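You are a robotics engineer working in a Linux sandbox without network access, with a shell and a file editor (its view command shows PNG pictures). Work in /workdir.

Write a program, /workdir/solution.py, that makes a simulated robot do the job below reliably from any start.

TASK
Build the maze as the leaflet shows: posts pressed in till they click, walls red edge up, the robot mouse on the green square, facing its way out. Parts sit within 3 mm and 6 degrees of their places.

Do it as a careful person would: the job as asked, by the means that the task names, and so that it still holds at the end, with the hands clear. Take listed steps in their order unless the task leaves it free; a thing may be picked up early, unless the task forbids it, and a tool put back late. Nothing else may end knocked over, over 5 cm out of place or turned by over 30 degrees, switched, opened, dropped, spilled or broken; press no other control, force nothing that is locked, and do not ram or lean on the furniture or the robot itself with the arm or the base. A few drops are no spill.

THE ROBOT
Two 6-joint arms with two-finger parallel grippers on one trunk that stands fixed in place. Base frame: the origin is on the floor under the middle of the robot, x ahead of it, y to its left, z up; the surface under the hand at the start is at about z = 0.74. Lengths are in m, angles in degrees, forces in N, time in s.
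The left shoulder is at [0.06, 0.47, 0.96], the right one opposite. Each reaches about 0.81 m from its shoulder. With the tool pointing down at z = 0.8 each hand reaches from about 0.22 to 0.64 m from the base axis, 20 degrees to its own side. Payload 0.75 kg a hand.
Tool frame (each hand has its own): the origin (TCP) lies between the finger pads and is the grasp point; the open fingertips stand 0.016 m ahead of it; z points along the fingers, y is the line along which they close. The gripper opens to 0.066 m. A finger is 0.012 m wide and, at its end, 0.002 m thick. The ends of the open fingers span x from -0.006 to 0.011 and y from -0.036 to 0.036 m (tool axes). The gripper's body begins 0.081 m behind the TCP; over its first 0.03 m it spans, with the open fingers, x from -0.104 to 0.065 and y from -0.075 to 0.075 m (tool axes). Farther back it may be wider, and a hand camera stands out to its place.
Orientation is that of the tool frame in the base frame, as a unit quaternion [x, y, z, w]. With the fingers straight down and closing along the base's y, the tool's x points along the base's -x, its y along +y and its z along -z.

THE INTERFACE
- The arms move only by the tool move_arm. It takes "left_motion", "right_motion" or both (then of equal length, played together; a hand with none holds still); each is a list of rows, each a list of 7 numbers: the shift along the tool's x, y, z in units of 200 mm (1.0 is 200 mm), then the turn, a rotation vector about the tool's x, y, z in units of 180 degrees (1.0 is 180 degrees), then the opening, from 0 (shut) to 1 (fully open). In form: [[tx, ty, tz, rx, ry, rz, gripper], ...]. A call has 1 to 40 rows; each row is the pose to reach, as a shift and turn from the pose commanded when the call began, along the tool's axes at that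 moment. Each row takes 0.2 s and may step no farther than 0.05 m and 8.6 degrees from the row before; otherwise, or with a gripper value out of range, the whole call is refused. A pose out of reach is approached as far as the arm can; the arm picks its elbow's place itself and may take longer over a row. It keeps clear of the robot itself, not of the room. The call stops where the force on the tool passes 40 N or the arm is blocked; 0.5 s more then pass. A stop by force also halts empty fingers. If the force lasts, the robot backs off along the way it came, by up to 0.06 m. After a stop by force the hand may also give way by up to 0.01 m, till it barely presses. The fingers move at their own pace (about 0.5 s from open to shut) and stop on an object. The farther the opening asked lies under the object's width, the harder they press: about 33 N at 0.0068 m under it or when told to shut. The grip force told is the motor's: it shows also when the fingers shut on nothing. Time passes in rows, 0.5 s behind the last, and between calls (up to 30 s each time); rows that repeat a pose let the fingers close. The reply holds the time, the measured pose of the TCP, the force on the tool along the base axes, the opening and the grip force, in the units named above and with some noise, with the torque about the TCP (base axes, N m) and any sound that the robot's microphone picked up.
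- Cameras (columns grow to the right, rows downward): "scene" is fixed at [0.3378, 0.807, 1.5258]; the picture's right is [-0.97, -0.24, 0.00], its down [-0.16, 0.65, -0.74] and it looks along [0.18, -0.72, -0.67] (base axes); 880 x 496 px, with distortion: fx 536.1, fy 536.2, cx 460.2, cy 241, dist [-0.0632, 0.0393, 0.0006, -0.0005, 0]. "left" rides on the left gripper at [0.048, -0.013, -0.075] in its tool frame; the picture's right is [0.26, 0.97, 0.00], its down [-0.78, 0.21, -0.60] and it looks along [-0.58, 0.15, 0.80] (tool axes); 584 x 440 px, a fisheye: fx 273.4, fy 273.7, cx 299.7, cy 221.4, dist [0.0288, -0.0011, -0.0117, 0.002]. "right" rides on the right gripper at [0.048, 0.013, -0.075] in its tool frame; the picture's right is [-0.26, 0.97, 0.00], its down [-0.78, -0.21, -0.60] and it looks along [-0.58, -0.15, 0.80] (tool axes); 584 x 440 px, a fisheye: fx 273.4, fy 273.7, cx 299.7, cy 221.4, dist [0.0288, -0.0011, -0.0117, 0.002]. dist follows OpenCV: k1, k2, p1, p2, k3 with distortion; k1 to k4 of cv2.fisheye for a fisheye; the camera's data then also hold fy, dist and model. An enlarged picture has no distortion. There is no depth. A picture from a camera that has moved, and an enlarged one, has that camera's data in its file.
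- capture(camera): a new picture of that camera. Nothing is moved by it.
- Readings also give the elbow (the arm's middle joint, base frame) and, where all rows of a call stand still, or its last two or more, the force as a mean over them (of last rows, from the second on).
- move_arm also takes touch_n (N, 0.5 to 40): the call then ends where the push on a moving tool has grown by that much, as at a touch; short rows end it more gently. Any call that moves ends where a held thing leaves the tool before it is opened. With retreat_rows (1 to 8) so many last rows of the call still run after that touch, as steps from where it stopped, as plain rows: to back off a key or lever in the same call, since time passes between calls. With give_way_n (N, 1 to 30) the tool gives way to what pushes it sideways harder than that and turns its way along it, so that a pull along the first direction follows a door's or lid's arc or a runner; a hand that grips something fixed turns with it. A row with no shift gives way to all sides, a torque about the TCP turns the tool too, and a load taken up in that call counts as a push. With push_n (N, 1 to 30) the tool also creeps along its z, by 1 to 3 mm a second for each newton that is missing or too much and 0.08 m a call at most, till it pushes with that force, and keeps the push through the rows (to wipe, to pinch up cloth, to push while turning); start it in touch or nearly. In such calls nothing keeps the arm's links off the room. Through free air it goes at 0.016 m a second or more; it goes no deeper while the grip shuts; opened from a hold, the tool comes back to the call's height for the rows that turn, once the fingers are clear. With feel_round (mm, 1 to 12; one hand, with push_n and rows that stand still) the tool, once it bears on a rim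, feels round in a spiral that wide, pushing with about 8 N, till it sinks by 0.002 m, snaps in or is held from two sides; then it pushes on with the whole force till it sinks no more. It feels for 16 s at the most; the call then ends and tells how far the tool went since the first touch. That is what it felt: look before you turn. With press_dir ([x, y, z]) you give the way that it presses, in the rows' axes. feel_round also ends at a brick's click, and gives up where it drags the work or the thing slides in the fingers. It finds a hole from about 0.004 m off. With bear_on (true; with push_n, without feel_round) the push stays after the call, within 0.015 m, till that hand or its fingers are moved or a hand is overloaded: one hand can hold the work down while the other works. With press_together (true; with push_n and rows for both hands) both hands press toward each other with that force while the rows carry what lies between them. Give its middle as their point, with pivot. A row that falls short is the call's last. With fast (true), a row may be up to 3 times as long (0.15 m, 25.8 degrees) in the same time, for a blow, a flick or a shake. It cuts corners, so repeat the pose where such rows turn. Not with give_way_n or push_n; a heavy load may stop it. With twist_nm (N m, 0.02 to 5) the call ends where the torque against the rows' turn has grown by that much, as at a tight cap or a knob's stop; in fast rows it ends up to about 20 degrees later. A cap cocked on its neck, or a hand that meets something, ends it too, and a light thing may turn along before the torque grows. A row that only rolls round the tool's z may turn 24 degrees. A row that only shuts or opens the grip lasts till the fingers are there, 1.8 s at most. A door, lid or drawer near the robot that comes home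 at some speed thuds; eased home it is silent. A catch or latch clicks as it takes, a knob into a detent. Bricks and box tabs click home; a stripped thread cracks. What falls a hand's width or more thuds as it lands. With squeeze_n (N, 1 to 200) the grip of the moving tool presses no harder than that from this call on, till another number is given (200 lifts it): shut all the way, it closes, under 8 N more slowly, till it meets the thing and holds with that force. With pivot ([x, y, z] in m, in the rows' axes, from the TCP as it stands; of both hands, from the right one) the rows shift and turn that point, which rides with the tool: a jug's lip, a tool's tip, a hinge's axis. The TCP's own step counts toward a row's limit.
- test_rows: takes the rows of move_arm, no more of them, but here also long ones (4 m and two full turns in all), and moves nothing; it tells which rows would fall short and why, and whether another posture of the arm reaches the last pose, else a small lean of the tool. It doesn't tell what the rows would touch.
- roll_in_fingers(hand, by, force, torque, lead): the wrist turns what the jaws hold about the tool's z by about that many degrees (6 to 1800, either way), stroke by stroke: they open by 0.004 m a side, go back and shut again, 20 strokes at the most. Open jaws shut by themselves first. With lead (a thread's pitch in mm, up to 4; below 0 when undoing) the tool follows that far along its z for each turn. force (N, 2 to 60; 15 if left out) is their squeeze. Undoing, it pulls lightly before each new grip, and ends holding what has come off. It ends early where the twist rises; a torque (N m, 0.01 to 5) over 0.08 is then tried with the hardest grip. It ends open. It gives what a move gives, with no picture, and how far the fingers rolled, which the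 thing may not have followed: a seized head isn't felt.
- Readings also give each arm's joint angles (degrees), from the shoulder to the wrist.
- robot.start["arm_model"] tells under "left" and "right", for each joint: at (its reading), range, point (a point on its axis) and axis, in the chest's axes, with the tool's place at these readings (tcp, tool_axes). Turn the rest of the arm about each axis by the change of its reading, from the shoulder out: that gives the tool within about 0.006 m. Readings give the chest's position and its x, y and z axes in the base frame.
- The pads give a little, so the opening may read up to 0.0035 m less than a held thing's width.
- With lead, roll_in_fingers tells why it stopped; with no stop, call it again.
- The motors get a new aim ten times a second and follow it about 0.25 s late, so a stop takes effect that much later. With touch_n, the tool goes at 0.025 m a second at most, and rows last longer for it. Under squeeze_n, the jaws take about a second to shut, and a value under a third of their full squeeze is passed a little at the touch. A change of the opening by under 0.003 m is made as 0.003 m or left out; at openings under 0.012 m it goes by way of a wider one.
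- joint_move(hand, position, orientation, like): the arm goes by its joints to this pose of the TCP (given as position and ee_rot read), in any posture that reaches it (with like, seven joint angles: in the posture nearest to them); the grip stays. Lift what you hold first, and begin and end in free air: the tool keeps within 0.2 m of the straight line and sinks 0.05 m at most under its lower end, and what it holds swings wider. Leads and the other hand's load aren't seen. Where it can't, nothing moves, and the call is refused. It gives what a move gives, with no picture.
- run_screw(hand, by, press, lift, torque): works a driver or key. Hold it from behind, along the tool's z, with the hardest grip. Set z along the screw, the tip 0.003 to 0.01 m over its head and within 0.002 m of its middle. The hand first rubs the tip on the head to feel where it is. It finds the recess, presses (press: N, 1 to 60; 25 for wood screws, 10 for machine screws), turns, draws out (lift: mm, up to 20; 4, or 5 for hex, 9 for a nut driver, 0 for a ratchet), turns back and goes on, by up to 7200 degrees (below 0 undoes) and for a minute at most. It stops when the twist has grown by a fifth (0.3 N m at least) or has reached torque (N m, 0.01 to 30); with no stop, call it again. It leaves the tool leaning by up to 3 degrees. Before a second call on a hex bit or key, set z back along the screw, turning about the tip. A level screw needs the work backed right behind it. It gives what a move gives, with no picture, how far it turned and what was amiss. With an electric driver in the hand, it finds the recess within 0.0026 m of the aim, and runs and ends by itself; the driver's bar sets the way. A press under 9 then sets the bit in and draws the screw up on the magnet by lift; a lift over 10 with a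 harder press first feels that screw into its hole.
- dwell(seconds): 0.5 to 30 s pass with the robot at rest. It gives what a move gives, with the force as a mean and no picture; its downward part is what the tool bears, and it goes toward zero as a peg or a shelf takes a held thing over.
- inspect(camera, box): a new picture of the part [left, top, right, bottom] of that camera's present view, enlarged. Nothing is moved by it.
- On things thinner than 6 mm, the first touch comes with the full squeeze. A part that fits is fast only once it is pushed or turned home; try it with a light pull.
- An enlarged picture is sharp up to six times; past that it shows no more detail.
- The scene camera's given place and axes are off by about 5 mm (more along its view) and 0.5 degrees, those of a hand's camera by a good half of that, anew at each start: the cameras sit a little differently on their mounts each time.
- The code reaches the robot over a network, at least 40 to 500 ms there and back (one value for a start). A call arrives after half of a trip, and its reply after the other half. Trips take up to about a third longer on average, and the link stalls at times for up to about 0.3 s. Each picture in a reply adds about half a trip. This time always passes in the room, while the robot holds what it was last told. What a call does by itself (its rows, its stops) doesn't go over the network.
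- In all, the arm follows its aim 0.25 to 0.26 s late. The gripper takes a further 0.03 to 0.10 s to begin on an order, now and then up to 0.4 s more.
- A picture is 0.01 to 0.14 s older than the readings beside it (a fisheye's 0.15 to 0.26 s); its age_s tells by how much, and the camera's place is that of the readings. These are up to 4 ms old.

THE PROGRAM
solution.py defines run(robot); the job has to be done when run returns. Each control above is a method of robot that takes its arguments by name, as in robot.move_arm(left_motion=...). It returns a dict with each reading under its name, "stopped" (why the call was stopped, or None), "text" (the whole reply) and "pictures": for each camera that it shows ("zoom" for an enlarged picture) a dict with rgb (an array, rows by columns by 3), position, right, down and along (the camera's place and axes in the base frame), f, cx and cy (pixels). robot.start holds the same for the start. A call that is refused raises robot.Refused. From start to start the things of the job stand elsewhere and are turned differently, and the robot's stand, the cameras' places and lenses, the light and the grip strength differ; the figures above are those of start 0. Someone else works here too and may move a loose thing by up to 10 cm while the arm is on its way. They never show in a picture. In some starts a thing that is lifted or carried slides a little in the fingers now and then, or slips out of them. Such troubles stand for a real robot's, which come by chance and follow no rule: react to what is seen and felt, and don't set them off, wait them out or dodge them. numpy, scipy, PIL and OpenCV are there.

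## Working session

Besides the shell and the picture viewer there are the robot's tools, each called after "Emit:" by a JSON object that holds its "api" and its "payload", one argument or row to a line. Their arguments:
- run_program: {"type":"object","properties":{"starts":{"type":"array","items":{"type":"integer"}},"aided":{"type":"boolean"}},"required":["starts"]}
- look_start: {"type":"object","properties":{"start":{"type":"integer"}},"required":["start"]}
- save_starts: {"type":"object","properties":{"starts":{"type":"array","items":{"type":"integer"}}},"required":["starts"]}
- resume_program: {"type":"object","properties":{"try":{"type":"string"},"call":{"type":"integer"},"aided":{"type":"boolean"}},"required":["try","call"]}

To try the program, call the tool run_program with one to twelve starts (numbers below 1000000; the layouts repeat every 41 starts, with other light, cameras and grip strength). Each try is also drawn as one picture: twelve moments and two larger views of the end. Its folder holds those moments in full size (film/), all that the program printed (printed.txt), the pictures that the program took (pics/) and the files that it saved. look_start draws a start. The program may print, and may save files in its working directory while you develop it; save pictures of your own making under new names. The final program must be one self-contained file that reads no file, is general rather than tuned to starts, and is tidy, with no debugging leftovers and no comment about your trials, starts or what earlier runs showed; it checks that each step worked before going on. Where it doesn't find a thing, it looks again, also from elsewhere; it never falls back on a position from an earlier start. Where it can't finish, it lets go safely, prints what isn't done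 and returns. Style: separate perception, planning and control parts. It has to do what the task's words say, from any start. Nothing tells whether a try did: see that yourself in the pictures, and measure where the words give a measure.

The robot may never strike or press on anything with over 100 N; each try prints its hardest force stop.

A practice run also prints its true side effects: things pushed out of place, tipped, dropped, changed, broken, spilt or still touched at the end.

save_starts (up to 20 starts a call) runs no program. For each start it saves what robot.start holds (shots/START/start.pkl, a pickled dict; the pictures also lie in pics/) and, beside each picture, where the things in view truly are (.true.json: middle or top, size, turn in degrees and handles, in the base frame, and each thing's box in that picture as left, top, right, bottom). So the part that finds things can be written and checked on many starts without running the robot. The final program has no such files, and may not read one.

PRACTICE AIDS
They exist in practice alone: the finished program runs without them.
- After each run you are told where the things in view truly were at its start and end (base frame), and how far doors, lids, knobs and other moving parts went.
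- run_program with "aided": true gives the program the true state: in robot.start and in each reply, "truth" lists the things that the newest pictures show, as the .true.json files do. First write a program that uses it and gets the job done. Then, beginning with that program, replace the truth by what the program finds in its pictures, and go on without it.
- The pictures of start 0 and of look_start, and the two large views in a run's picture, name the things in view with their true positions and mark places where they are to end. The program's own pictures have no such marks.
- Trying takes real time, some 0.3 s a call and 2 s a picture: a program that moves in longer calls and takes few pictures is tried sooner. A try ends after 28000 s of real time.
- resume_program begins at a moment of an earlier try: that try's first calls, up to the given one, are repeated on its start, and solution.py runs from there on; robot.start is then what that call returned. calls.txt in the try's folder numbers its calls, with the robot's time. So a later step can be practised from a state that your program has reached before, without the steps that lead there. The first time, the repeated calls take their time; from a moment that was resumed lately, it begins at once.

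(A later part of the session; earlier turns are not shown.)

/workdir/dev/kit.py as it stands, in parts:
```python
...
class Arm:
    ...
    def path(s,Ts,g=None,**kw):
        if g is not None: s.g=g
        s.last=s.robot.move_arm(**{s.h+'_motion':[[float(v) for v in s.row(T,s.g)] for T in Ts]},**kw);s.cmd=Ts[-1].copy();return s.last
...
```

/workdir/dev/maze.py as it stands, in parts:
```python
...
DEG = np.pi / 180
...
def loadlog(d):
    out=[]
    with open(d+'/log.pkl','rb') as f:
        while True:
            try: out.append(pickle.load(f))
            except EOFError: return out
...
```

```bash
cd /workdir && ls runs/038_start0 && sed -n 1,140p runs/038_start0/trace.txt
```

```text
calls.txt
film
film.png
log.pkl
pics
printed.txt
solution.py
state_178.pkl
state_270.pkl
state_281.pkl
state_331.pkl
state_69.pkl
state_83.pkl
trace.txt
[1 p0] survey 0 0.30
[2 p1]   spot post [-104.18  277.08    0.59] -0.01 168 174
[2 p1]   spot post [-104.7   327.31   -1.31] -0.52 151 175
[2 p1]   spot post [-54.39 276.95   1.09] -0.32 150 158
[2 p1]   spot post [-54.74 327.83  -0.93] 0.25 162 172
[2 p1]   spot post [ -4.28 276.83   0.78] -0.66 176 187
[2 p1]   spot post [ -4.23 327.3   -0.42] 0.87 180 188
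[2 p1]   spot beacon [ 86.91 266.49  -1.47] -3.02 98 120
[2 p1]   spot mouse [ 42.14 413.31 -10.16] 40.00 115 141
[3 p1] survey 0.15 0.32
[6 p2] survey 0.15 -0.29
[7 p3]   spot wall [  50.82 -316.11  -12.67] 80.80 70 72
[7 p3]   spot wall [ 145.04 -334.    -12.88] 74.46 73 78
[8 p3] survey 0 -0.29
[9 p4]   spot wall [ -87.8  -284.03  -12.62] 97.59 65 74
[9 p4]   spot wall [ -22.24 -320.73  -13.1 ] 69.13 73 73
[10 p4] survey -0.16 -0.27
[11 p5]   spot wall [-215.73 -259.68  -12.58] 91.08 66 74
[11 p5]   spot wall [-164.54 -228.54  -13.21] 109.79 81 88
[11 p5] CHECKPOINT surveyed 69
[11 p5] == TAKE post [ -4.28 276.83   0.  ] l lean 30 hd 44 roll 0 J2 45 J4 -36 J5 59 [ 0.  0. 30.] skew 0.00 cost 1.36
[14 p6] locate post 174 177 [ -4.53 275.57   0.52] moved [-0.24 -1.25  0.52  0.32 -0.24  0.58] TRUE d [-0.4 -0.5 -0. ] dyaw 0.1 tilt 0/0.4
[14 p6]    miss [-2.2   0.34  2.83]
[15 p6]    miss [-0.84  0.75 -2.17]
[15 p6]    miss [-0.84  0.75 12.13]
[16 p6]    miss [ 0.68 -0.42 -0.31]
[16 p6]    miss [ 0.68 -0.42  7.39]
[17 p6]    miss [-1.2   0.66 -1.27]
[18 p6]    miss [-2.02  1.59 -3.28]
[19 p6]    miss [-1.79  0.47 -1.78]
[20 p6]    miss [-0.91 -0.19 -0.76]
[21 p6] clasp 18.40 19.80 [-8.25  4.54  0.75] [0.46 0.27 0.11]
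[25 p7] examine 165 185 slip [ 1.55  0.13 -0.09  0.22 -0.24 -0.59] board 0 0 [-0.  0.  0.] at [ -6.78 276.69  48.79] TRUE d [-0.3 -0.4 -0.3] dyaw -0.1 tilt 1/0.9
[25 p7] CHECKPOINT taken 83
[25 p7] == PUT post relay [-45.    0.    1.5] l lean 29 hd -44 roll 1 J2 56 J4 -1 J5 43 cost 6.75
[27 p8] examine 161 186 slip [ 0.15  0.03 -0.46 -0.01 -0.23  0.28] board 165 177 [0.24 0.02 0.13] at [-48.71   1.06  20.53] TRUE d [ 0.7 -0.9 -1. ] dyaw -0.3 tilt 1/0.7
[27 p8]  twist [-0.68 -0.15  0.72]
[27 p8]    miss [-3.73  1.16  6.54]
[28 p8]    miss [-0.13  0.2   0.91]
[30 p9] examine 160 186 slip [-0.02  0.01  0.1  -0.05 -0.   -0.09] board 152 164 [0.16 0.21 0.04] at [-45.18  -0.7   15.32] TRUE d [ 1.1 -0.  -0.8] dyaw -0.3 tilt 2/1.2
[30 p9]    miss [-0.24 -0.53  3.82]
[31 p9]    miss [ 0.08 -0.65  0.02]
[32 p9]    miss [-0.5  -1.66  0.42]
[33 p9]    miss [-0.57 -1.39  0.29]
[34 p9]    miss [-0.57 -1.17  0.29]
[35 p9]    miss [-0.3  -0.11  0.15]
[36 p9]    lower 5.50 [ 0.56 -1.46  7.72] [ 6.  -7.1  2.6]
[37 p9]    lower 3.00 [ 1.23 -2.23  7.88] [-11.8  11.4   6. ]
[38 p9]    lower 0.50 [ 3.39 -4.63  7.55] [ 6.5 -7.9  7.4]
[39 p9]  twist [-1.99 -1.23  0.56]
[40 p9]  twist [ 0.37 -0.04  0.11]
[40 p9]    miss [-0.5   0.84  0.37]
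[42 p10] examine 165 186 slip [ 0.23  0.37 -0.34 -0.71  0.5   0.07] board 150 166 [ 0.19 -0.28  0.19] at [-45.64   0.9   15.3 ] TRUE d [ 0.7 -0.8 -0.8] dyaw -0.2 tilt 1/0.5
[42 p10]    miss [-0.61  0.97  3.8 ]
[43 p10]    miss [ 0.22  1.24 -0.6 ]
[44 p10]    miss [-0.2   0.63 -0.77]
[45 p10]    miss [-0.56  0.06 -0.88]
[46 p10]    miss [-0.8   0.7  -1.13]
[47 p10]    miss [-0.59  0.9  -0.83]
[48 p10]    miss [0.4  0.33 0.42]
[49 p10]    miss [ 0.2  -0.09  0.11]
[50 p10]    lower 5.50 [ 0.79 -1.26  7.99] [ 5.4 -3.5  2.7]
[51 p10]    lower 3.00 [ 2.05 -2.53  8.13] [-9.9 11.8  5.9]
[52 p10]    lower 0.50 [ 3.54 -4.56  7.71] [ 6.4 -5.7  7.2]
[53 p10]  twist [-0.7   0.05 -0.74]
[54 p10]  twist [ 0.24  0.33 -0.  ]
[54 p10]    miss [-1.4  -3.13  2.08]
[55 p10]    miss [-1.45  0.94 -2.33]
[56 p10]    miss [-0.3   0.36 -0.08]
[58 p11] examine 157 187 slip [ 0.94  0.17 -0.65 -0.46  1.84 -0.26] board 156 169 [-0.03 -0.01 -0.06] at [-46.81   0.42  15.  ] TRUE d [ 0.6 -1.1 -0.5] dyaw -0.3 tilt 2/1.4
[58 p11]    miss [-1.92  0.62  3.51]
[59 p11]    miss [-0.81 -0.5  -0.14]
[60 p11]    miss [-0.63 -0.18 -0.24]
[61 p11]    miss [-1.11 -0.47 -0.63]
[62 p11]    miss [-0.54 -0.49 -0.5 ]
[63 p11]    miss [-0.54 -0.39 -0.6 ]
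[64 p11]    miss [-1.08  0.18 -0.68]
[65 p11]    miss [-0.99  0.31 -2.68]
[67 p11]    lower 5.50 [ 0.49 -1.46  7.59] [ 5.8 -5.   1.7]
[68 p11]    lower 3.00 [ 2.43 -3.21  7.61] [ 6.8 -7.8  6.2]
[69 p11]    lower 0.50 [ 2.42 -3.37  7.71] [-7.7  5.8  4.6]
[70 p11]  twist [-1.53 -0.96 -0.39]
[71 p11]  twist [ 0.03  0.18 -0.14]
[71 p11]    miss [-0.86 -1.3   2.  ]
[72 p11]    miss [-1.06  0.32 -0.59]
[73 p11]    miss [-0.62  0.1  -0.62]
[75 p12] examine 159 187 slip [ 0.53  0.03 -0.3  -0.14  1.21 -0.16] board 158 171 [0.09 0.06 0.36] at [-46.13   0.1   14.09] TRUE d [ 1.  -0.9 -0.6] dyaw -0.0 tilt 1/0.8
[75 p12]    miss [-1.21  0.2   2.59]
[76 p12]    miss [ 0.73 -0.51  1.59]
[77 p12]    miss [ 0.54 -0.21  1.19]
[78 p12]    miss [-0.06  0.58 -0.62]
[79 p12]    miss [-1.11  0.49 -0.78]
[80 p12]    miss [-1.45 -0.25 -1.18]
[81 p12]    miss [-0.64  0.04 -0.87]
[82 p12]    miss [-0.36  0.33 -0.47]
[84 p12]    lower 5.50 [ 0.78 -1.28  7.64] [ 2.1 -3.7  2.5]
[85 p12]    lower 3.00 [ 1.18 -1.76  7.68] [-3.5  2.3  5.8]
[86 p12]    lower 0.50 [ 2.84 -3.73  7.7 ] [ 2.6 -3.4  7.5]
[87 p12]  twist [-1.33 -1.05 -0.27]
[88 p12]  twist [ 0.37  0.52 -0.29]
[88 p12]    miss [-1.04 -1.53  2.35]
[89 p12]    miss [-1.14 -0.8   0.74]
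[90 p12]    miss [-1.22 -0.84 -0.04]
[91 p12]    miss [-1.02 -0.79  0.08]
[92 p12]    miss [-1.59  0.14 -1.45]
[93 p12]    miss [-1.49  0.05 -1.35]
[94 p12]    miss [-1.41  0.04 -0.96]
[95 p12]    miss [-1.62 -0.16 -0.47]
[98 p13] examine 166 187 slip [ 0.25  0.04 -0.15 -0.24  0.63 -0.31] board 147 164 [ 0.36  0.31 -0.04] at [-45.9   -1.74  15.06] TRUE d [ 1.  -0.4 -0.6] dyaw -0.4 tilt 0/0.8
[98 p13]    miss [-0.82 -1.84  3.56]
[99 p13]    miss [-0.98  0.79 -1.19]
[100 p13]    miss [-0.25  0.21 -1.29]
[101 p13]    lower 5.50 [0.96 0.58 6.05] [-6.8  5.8  5.4]
[102 p13]    lower 3.00 [ 1.19 -0.53  3.29] [ 2.5 -1.4  3. ]
[103 p13]    lower 0.50 [1.24 0.   1.47] [-5.2  6.8  3.8]
[104 p13]    lower -2.00 [ 1.08 -0.1  -0.08] [-7.1  9.3  3.2]
[105 p13] release [-0.21  0.19 -0.24]
[107 p14] locate post 163 178 [-45.43   0.69   2.07] moved [-0.43  0.69  2.07 -0.13 -0.13  1.11] TRUE d [ 0.5 -0.7 -0.6] dyaw -0.1 tilt 0/0.2
[107 p14] == TAKE post [-45.   0.   0.] r lean 40 hd 90 roll 0 J2 59 J4 43 J5 50 [ 0.  0. 30.] skew 0.00 cost 0.86
[110 p15] locate post 165 177 [-45.32  -0.45   1.71] moved [-0.32 -0.45  1.71  0.26  0.01  1.14] TRUE d [ 0.3  0.5 -0.2] dyaw -0.1 tilt 0/0.3
[110 p15]    miss [-2.08 -1.39 -4.94]
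[111 p15]    miss [-2.26 -1.23 -2.01]
[112 p15]    miss [-0.59 -0.79 -0.9 ]
[112 p15]    miss [-0.59 -0.79 13.4 ]
[113 p15]    miss [ 1.19 -0.95  0.2 ]
[113 p15]    miss [ 1.19 -0.95  7.9 ]
[114 p15]    miss [ 1.31 -0.84  0.95]
[115 p15]    miss [ 0.98 -0.56  0.45]
[116 p15] clasp 13.30 14.00 [4.67 2.31 4.21] [ 0.3  -0.02 -0.61]
[120 p16] examine 156 178 slip [-0.66  0.19  0.09 -0.   -0.64  0.76] board 219 232 [ 0.01  0.19 -0.12] at [-45.4   -2.19  42.16] TRUE d [-0.   1.  -0.7] dyaw -0.4 tilt 2/1.7
[120 p16] CHECKPOINT taken 178
[120 p16] == PUT post goal [ 45.  -90.    1.5] r lean 39 hd -2 roll -1 J2 58 J4 -39 J5 44 cost 0.68
[122 p17] examine 140 180 slip [ 0.15 -0.07 -0.35  0.54 -0.66  0.36] board 186 195 [0.39 0.02 0.22] at [ 43.58 -92.02  26.77] TRUE d [ 1.5  0.  -0.3] dyaw -0.1 tilt 1/0.3
[122 p17]  twist [-0.04  0.27  0.93]
[122 p17]    miss [-1.38 -2.02 12.77]
[123 p17]    miss [-1.42 -1.6  -1.67]
[124 p17]    miss [-0.12 -0.07 -1.96]
[126 p18] examine 155 177 slip [ 0.06  0.    0.33 -0.1   0.46 -0.2 ] board 158 165 [ 0.5  -0.    0.12] at [ 45.74 -89.89  11.94] TRUE d [ 1.1 -0.2 -0.4] dyaw -0.3 tilt 1/0.9
[126 p18]    miss [0.63 0.03 0.44]
[127 p18]    miss [0.34 0.8  1.76]
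```

```bash
cd /workdir && cat > dev/f1.py <<'E'
import sys; sys.path.insert(0,'dev')
from maze import *
L=loadlog(sys.argv[1])
n=0
prev={}
for rec in L:
    if rec[0]=='keep' and rec[1]=='move':
        name,qb,qa,aims,tq,force,free,sag,row,w=rec[2]
        if int(sys.argv[2])<=n<=int(sys.argv[3]):
            da=(aims[-1]-prev.get(name,aims[0]))/DEG
            f=lambda v,p=2:' '.join(f'{x:6.{p}f}' for x in v)
            print(f'{n:3d}{name[0]} r{len(aims):<2d} da[{f(da[:3])}|{f(da[3:])}] dq[{f((qa-qb)[:3]/DEG)}|{f((qa-qb)[3:]/DEG)}] lead[{f((aims[-1]-qa)[:3]/DEG)}|{f((aims[-1]-qa)[3:]/DEG)}] tq[{f(tq[:3])}]')
        prev[name]=aims[-1]
    elif rec[0] not in('keep','start'): n+=1
E
python3 dev/f1.py runs/038_start0 26 68
```

```text
 26l r20 da[ 13.67  13.52 -18.13| 31.47 -21.02 -91.05] dq[ 13.83  12.44 -18.81| 31.63 -20.76 -91.49] lead[ -0.10  -0.88  -0.24| -0.02  -0.24   0.05] tq[ -0.05   1.60   0.66]
 28l r1  da[ -0.24   2.02  -3.56|  0.18   1.53  -0.36] dq[ -0.15   1.78  -2.57|  0.01   1.27  -0.18] lead[ -0.27  -0.64  -1.18|  0.16  -0.04  -0.17] tq[ -0.19   1.44  -1.15]
 29l r2  da[  0.00   0.00   0.00|  0.00   0.00   0.00] dq[ -0.03   0.06  -0.13| -0.00   0.03  -0.02] lead[ -0.24  -0.70  -1.06|  0.16  -0.08  -0.15] tq[ -0.37   1.44  -1.05]
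 31l r1  da[  0.64   0.40  -0.28| -0.39  -0.11   0.83] dq[  0.03   0.57  -0.41| -0.17   0.00   0.39] lead[  0.26  -0.83  -0.89| -0.00  -0.23   0.29] tq[  0.62   1.90  -0.77]
 32l r1  da[ -0.59  -0.17  -0.14|  0.36   0.30  -0.77] dq[  0.08   0.04  -0.16|  0.06   0.11  -0.14] lead[ -0.41  -1.05  -0.87|  0.30  -0.04  -0.35] tq[  0.03   0.85  -0.46]
 33l r1  da[ -0.01  -0.09  -0.09|  0.01   0.17  -0.01] dq[ -0.01   0.03  -0.06|  0.02   0.11  -0.09] lead[ -0.40  -1.16  -0.90|  0.28   0.02  -0.27] tq[ -0.54   0.78  -0.57]
 34l r1  da[ -0.01  -0.04  -0.05|  0.01   0.08  -0.01] dq[ -0.01  -0.01  -0.00|  0.01   0.05  -0.01] lead[ -0.39  -1.19  -0.95|  0.28   0.05  -0.27] tq[ -0.13  -0.26  -0.82]
 35l r1  da[ -0.01  -0.03  -0.01|  0.00   0.04  -0.01] dq[ -0.09   0.04  -0.11|  0.04   0.26  -0.11] lead[ -0.31  -1.26  -0.85|  0.24  -0.17  -0.16] tq[ -0.46   0.59  -0.92]
 36l r1  da[ -0.02  -0.06   1.85| -0.02  -1.79   0.03] dq[  0.01  -0.11   0.98|  0.05  -1.67  -0.05] lead[ -0.33  -1.21   0.02|  0.16  -0.28  -0.08] tq[ -0.32   1.12   1.48]
 37l r1  da[ -0.01   0.99  -0.82|  0.00  -0.16  -0.01] dq[  0.00   0.05  -0.04|  0.01  -0.23  -0.03] lead[ -0.34  -0.27  -0.75|  0.16  -0.22  -0.06] tq[ -0.26   3.63   0.01]
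 38l r1  da[ -0.01  -0.47   2.17| -0.03  -1.70   0.03] dq[ -0.01  -0.14   0.75|  0.03  -1.76   0.09] lead[ -0.35  -0.59   0.66|  0.10  -0.16  -0.11] tq[ -0.47   3.86   2.98]
 39l r1  da[  0.00  -1.03  -4.04|  0.09   5.07  -0.13] dq[ -0.03   0.16  -1.94| -0.11   4.72   0.04] lead[ -0.32  -1.78  -1.44|  0.30   0.18  -0.29] tq[ -0.31  -1.24  -1.23]
 40l r1  da[ -0.12  -2.42   5.44|  0.27  -5.29   0.54] dq[ -0.27  -1.98   4.32|  0.86  -4.85  -0.03] lead[ -0.17  -2.23  -0.32| -0.28  -0.26   0.28] tq[ -0.03  -3.11   0.54]
 41l r2  da[  0.00   0.00   0.00|  0.00   0.00   0.00] dq[ -0.00  -0.04   0.07| -0.19  -0.04   0.21] lead[ -0.17  -2.18  -0.39| -0.10  -0.21   0.08] tq[ -0.07  -2.78   0.67]
 43l r1  da[ -0.02   0.47   1.32| -0.01  -1.79   0.00] dq[ -0.08  -0.01   1.14|  0.05  -1.76  -0.05] lead[ -0.18  -1.67  -0.21| -0.17  -0.24   0.13] tq[ -0.39  -1.26   0.79]
 44l r1  da[  0.60   0.34  -0.14| -0.43  -0.19   0.85] dq[  0.16  -0.04   0.17| -0.46  -0.24   0.79] lead[  0.26  -1.29  -0.51| -0.14  -0.19   0.19] tq[  0.29  -0.46   0.49]
 45l r1  da[ -0.55   0.26  -0.63|  0.40   0.36  -0.78] dq[  0.04   0.04  -0.05|  0.09  -0.00  -0.28] lead[ -0.33  -1.06  -1.10|  0.17   0.17  -0.31] tq[ -0.30  -0.11  -0.42]
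 46l r1  da[  0.01   0.04  -0.17| -0.01   0.13   0.01] dq[ -0.03   0.03  -0.09|  0.03   0.26  -0.04] lead[ -0.29  -1.06  -1.17|  0.14   0.04  -0.26] tq[ -0.03  -0.48  -1.14]
 47l r1  da[ -0.01   0.14  -0.11|  0.00  -0.03  -0.01] dq[ -0.03  -0.00  -0.06|  0.03   0.09  -0.06] lead[ -0.27  -0.91  -1.22|  0.12  -0.08  -0.21] tq[ -0.06   0.21  -0.57]
 48l r1  da[  0.58   0.28  -0.03| -0.42  -0.23   0.82] dq[ -0.01  -0.02  -0.14| -0.11  -0.06   0.32] lead[  0.32  -0.61  -1.12| -0.19  -0.25   0.29] tq[  0.65   1.65  -0.96]
 49l r1  da[  0.01  -0.02  -0.02| -0.01   0.03   0.01] dq[  0.04   0.07  -0.08| -0.02   0.02   0.07] lead[  0.29  -0.70  -1.06| -0.17  -0.24   0.23] tq[ -0.19   1.33  -1.07]
 50l r1  da[  0.00  -0.30   1.90| -0.04  -1.60   0.05] dq[  0.05  -0.05   0.80| -0.08  -1.45   0.12] lead[  0.24  -0.96   0.05| -0.13  -0.38   0.16] tq[  0.74   1.22   1.27]
 51l r1  da[ -0.03   0.97  -1.06|  0.03   0.09  -0.05] dq[ -0.00   0.23  -0.39|  0.01  -0.08  -0.01] lead[  0.21  -0.21  -0.62| -0.11  -0.21   0.12] tq[  0.61   3.52  -0.06]
 52l r1  da[  0.01  -0.40   1.88| -0.05  -1.48   0.07] dq[  0.03  -0.13   0.75| -0.04  -1.64  -0.01] lead[  0.19  -0.48   0.51| -0.12  -0.06   0.20] tq[  0.28   3.77   2.86]
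 53l r1  da[  0.05  -1.38  -4.31|  0.11   5.69  -0.12] dq[ -0.03  -0.01  -1.95| -0.08   4.96   0.15] lead[  0.26  -1.85  -1.85|  0.06   0.66  -0.07] tq[  0.17  -1.85  -1.34]
 54l r1  da[ -0.34  -0.46   1.05|  1.36  -1.09  -1.64] dq[  0.02  -0.07  -0.13|  1.14  -0.68  -1.26] lead[ -0.10  -2.24  -0.67|  0.28   0.26  -0.45] tq[ -0.23  -3.09   0.39]
 55l r1  da[ -0.49  -0.37   1.78|  0.36  -1.41  -0.70] dq[ -0.32  -0.29   1.48|  0.38  -1.15  -0.77] lead[ -0.27  -2.32  -0.37|  0.26   0.00  -0.38] tq[ -0.32  -2.94   0.63]
 56l r1  da[  0.56   0.59  -1.22| -0.41   0.63   0.79] dq[ -0.01   0.02  -0.46| -0.14   0.35   0.26] lead[  0.30  -1.75  -1.12| -0.01   0.28   0.15] tq[  0.38  -1.24  -1.47]
 57l r2  da[  0.00   0.00   0.00|  0.00   0.00   0.00] dq[  0.03  -0.04  -0.08| -0.01   0.09  -0.05] lead[  0.26  -1.71  -1.05|  0.00   0.19   0.20] tq[  0.31  -1.00  -1.35]
 59l r1  da[ -0.58   0.32   1.73|  0.43  -2.04  -0.83] dq[ -0.03  -0.01   1.11|  0.18  -2.04  -0.32] lead[ -0.34  -1.35  -0.42|  0.24   0.15  -0.34] tq[  0.20  -0.13   1.14]
 60l r1  da[  0.63   0.05   0.06| -0.47  -0.11   0.90] dq[  0.01  -0.01   0.05| -0.20  -0.03   0.36] lead[  0.28  -1.29  -0.41| -0.03   0.07   0.20] tq[  0.47  -0.45   0.13]
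 61l r1  da[ -0.63   0.05   0.05|  0.47  -0.10  -0.91] dq[  0.02  -0.05   0.20|  0.17  -0.22  -0.33] lead[ -0.37  -1.19  -0.56|  0.28   0.19  -0.37] tq[ -0.47   0.06   0.55]
 62l r1  da[ -0.02   0.10   0.11|  0.02  -0.21  -0.03] dq[ -0.03  -0.00   0.02| -0.02  -0.14  -0.01] lead[ -0.36  -1.08  -0.48|  0.32   0.12  -0.39] tq[  0.07   0.31   1.07]
 63l r1  da[  0.01   0.01   0.01| -0.00  -0.02   0.01] dq[ -0.01   0.00   0.01| -0.00  -0.00  -0.00] lead[ -0.35  -1.07  -0.48|  0.31   0.10  -0.38] tq[ -0.14  -0.11   0.43]
 64l r1  da[  0.00   0.30  -0.78| -0.01   0.49   0.01] dq[ -0.01   0.06  -0.22|  0.03   0.47   0.09] lead[ -0.33  -0.83  -1.04|  0.28   0.11  -0.46] tq[ -0.91   1.40  -1.08]
 65l r1  da[ -0.01   0.39  -0.18|  0.01  -0.20  -0.02] dq[ -0.01   0.23  -0.08| -0.00  -0.09  -0.01] lead[ -0.33  -0.68  -1.15|  0.29   0.00  -0.47] tq[ -0.27   1.26  -1.31]
 66l r1  da[ -0.01  -0.44  -0.51| -0.01   0.95   0.00] dq[  0.01   0.06  -0.53| -0.00   0.71  -0.10] lead[ -0.35  -1.18  -1.13|  0.29   0.24  -0.37] tq[ -0.18   0.83  -1.11]
 67l r1  da[  0.01   0.08   1.77|  0.01  -1.85  -0.01] dq[ -0.01  -0.11   0.85|  0.10  -1.74  -0.04] lead[ -0.32  -0.99  -0.21|  0.19   0.12  -0.33] tq[  0.42   0.69   1.20]
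 68l r1  da[ -0.02   0.38   0.94|  0.03  -1.32  -0.04] dq[ -0.00  -0.06   0.47| -0.02  -1.33   0.00] lead[ -0.33  -0.55   0.25|  0.24   0.13  -0.38] tq[ -0.32   3.19   2.80]
```

```bash
cd /workdir && ls -la dev runs | head -120
```

```text
dev:
total 8088
drwxr-xr-x 3 agent agent    4096 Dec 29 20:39 .
drwxr-xr-x 8 agent agent    4096 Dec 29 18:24 ..
drwxr-xr-x 2 agent agent    4096 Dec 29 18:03 __pycache__
-rw-r--r-- 1 agent agent     353 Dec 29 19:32 a2.py
-rw-r--r-- 1 agent agent     978 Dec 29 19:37 a3.py
-rw-r--r-- 1 agent agent     397 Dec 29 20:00 a4.py
-rw-r--r-- 1 agent agent     552 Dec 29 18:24 build.py
-rw-r--r-- 1 agent agent 7861490 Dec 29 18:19 cal.pkl
-rw-r--r-- 1 agent agent    1588 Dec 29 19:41 common.py
-rw-r--r-- 1 agent agent    2309 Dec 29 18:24 e1.py
-rw-r--r-- 1 agent agent     207 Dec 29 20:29 e10.py
-rw-r--r-- 1 agent agent     975 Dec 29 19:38 e2.py
-rw-r--r-- 1 agent agent    1918 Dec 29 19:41 e3.py
-rw-r--r-- 1 agent agent    6475 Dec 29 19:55 e4.py
-rw-r--r-- 1 agent agent    3519 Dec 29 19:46 e5.py
-rw-r--r-- 1 agent agent    6131 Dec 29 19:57 e6.py
-rw-r--r-- 1 agent agent    6104 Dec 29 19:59 e7.py
-rw-r--r-- 1 agent agent    7450 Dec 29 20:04 e8.py
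-rw-r--r-- 1 agent agent    6350 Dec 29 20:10 e9.py
-rw-r--r-- 1 agent agent    3992 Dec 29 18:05 eng.py
-rw-r--r-- 1 agent agent     645 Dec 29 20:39 f1.py
-rw-r--r-- 1 agent agent    4771 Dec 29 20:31 hooks.py
-rw-r--r-- 1 agent agent    3059 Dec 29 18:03 kit.py
-rw-r--r-- 1 agent agent     841 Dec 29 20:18 lay.py
-rw-r--r-- 1 agent agent     677 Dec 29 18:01 leaf.py
-rw-r--r-- 1 agent agent    1953 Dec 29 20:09 m1.py
-rw-r--r-- 1 agent agent    1012 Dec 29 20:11 m2.py
-rw-r--r-- 1 agent agent     448 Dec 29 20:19 m3.py
-rw-r--r-- 1 agent agent     831 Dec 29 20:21 m4.py
-rw-r--r-- 1 agent agent   80760 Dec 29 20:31 maze.py
-rw-r--r-- 1 agent agent     677 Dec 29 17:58 mont.py
-rw-r--r-- 1 agent agent    2248 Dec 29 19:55 ov.py
-rw-r--r-- 1 agent agent    3717 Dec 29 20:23 p1.py
-rw-r--r-- 1 agent agent    1370 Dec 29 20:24 p2.py
-rw-r--r-- 1 agent agent     702 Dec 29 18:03 sheet.py
-rwxr-xr-x 1 agent agent     295 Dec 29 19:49 show.sh
-rw-r--r-- 1 agent agent   19584 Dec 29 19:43 state_cal0.pkl
-rw-r--r-- 1 agent agent   17618 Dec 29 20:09 state_mouse.pkl
-rw-r--r-- 1 agent agent   19611 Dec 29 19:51 state_post0.pkl
-rw-r--r-- 1 agent agent   19540 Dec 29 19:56 state_post1.pkl
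-rw-r--r-- 1 agent agent   20054 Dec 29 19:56 state_post2.pkl
-rw-r--r-- 1 agent agent   21307 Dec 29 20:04 state_wall0.pkl
-rw-r--r-- 1 agent agent    1336 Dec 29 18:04 t1.py
-rw-r--r-- 1 agent agent    1783 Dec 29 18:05 t2.py
-rw-r--r-- 1 agent agent     343 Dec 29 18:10 t3.py
-rw-r--r-- 1 agent agent    1179 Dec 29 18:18 t4.py
-rw-r--r-- 1 agent agent    1599 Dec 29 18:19 t5.py
-rw-r--r-- 1 agent agent    2118 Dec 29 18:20 t6.py
-rw-r--r-- 1 agent agent     438 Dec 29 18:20 t7.py
-rw-r--r-- 1 agent agent    2581 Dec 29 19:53 t8.py
-rw-r--r-- 1 agent agent    4442 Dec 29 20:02 util.py
-rw-r--r-- 1 agent agent     395 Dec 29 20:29 v1.py

runs:
total 200
drwxr-xr-x 50 agent agent 4096 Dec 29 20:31 .
drwxr-xr-x  8 agent agent 4096 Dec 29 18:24 ..
drwxr-xr-x  3 agent agent 4096 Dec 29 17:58 002_start1
drwxr-xr-x  4 agent agent 4096 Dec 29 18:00 003_start0
drwxr-xr-x  4 agent agent 4096 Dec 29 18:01 004_start1
drwxr-xr-x  4 agent agent 4096 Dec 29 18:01 004_start11
drwxr-xr-x  4 agent agent 4096 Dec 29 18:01 004_start12
drwxr-xr-x  4 agent agent 4096 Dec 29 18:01 004_start15
drwxr-xr-x  4 agent agent 4096 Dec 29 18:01 004_start16
drwxr-xr-x  4 agent agent 4096 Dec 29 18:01 004_start2
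drwxr-xr-x  4 agent agent 4096 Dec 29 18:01 004_start5
drwxr-xr-x  4 agent agent 4096 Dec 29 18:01 004_start6
drwxr-xr-x  4 agent agent 4096 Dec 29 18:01 004_start7
drwxr-xr-x  4 agent agent 4096 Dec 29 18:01 004_start8
drwxr-xr-x  4 agent agent 4096 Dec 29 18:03 005_start0
drwxr-xr-x  4 agent agent 4096 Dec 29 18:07 006_start0
drwxr-xr-x  4 agent agent 4096 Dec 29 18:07 006_start2
drwxr-xr-x  4 agent agent 4096 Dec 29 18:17 007_start0
drwxr-xr-x  4 agent agent 4096 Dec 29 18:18 007_start2
drwxr-xr-x  4 agent agent 4096 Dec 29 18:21 008_start0
drwxr-xr-x  4 agent agent 4096 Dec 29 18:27 009_start0
drwxr-xr-x  4 agent agent 4096 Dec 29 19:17 010_start0
drwxr-xr-x  4 agent agent 4096 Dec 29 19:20 011_start0
drwxr-xr-x  4 agent agent 4096 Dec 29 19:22 012_start0
drwxr-xr-x  4 agent agent 4096 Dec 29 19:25 013_start0
drwxr-xr-x  4 agent agent 4096 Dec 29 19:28 014_start0
drwxr-xr-x  4 agent agent 4096 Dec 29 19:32 015_start0
drwxr-xr-x  4 agent agent 4096 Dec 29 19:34 016_start0
drwxr-xr-x  4 agent agent 4096 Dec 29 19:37 017_start0
drwxr-xr-x  4 agent agent 4096 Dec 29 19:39 018_start3
drwxr-xr-x  4 agent agent 4096 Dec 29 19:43 019_start0
drwxr-xr-x  4 agent agent 4096 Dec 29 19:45 020_start0
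drwxr-xr-x  4 agent agent 4096 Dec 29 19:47 021_start0
drwxr-xr-x  4 agent agent 4096 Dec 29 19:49 022_start0
drwxr-xr-x  4 agent agent 4096 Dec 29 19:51 023_start0
drwxr-xr-x  4 agent agent 4096 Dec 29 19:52 024_start0
drwxr-xr-x  4 agent agent 4096 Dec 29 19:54 025_start0
drwxr-xr-x  4 agent agent 4096 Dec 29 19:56 026_start0
drwxr-xr-x  4 agent agent 4096 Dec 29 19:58 027_start0
drwxr-xr-x  3 agent agent 4096 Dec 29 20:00 028_start0
drwxr-xr-x  4 agent agent 4096 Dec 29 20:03 029_start0
drwxr-xr-x  4 agent agent 4096 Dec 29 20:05 030_start0
drwxr-xr-x  3 agent agent 4096 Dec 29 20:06 031_start0
drwxr-xr-x  4 agent agent 4096 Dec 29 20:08 032_start0
drwxr-xr-x  4 agent agent 4096 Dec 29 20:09 033_start0
drwxr-xr-x  4 agent agent 4096 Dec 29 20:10 034_start0
drwxr-xr-x  4 agent agent 4096 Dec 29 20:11 035_start0
drwxr-xr-x  4 agent agent 4096 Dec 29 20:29 036_start0
drwxr-xr-x  4 agent agent 4096 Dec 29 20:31 037_start0
drwxr-xr-x  4 agent agent 4096 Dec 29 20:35 038_start0
```

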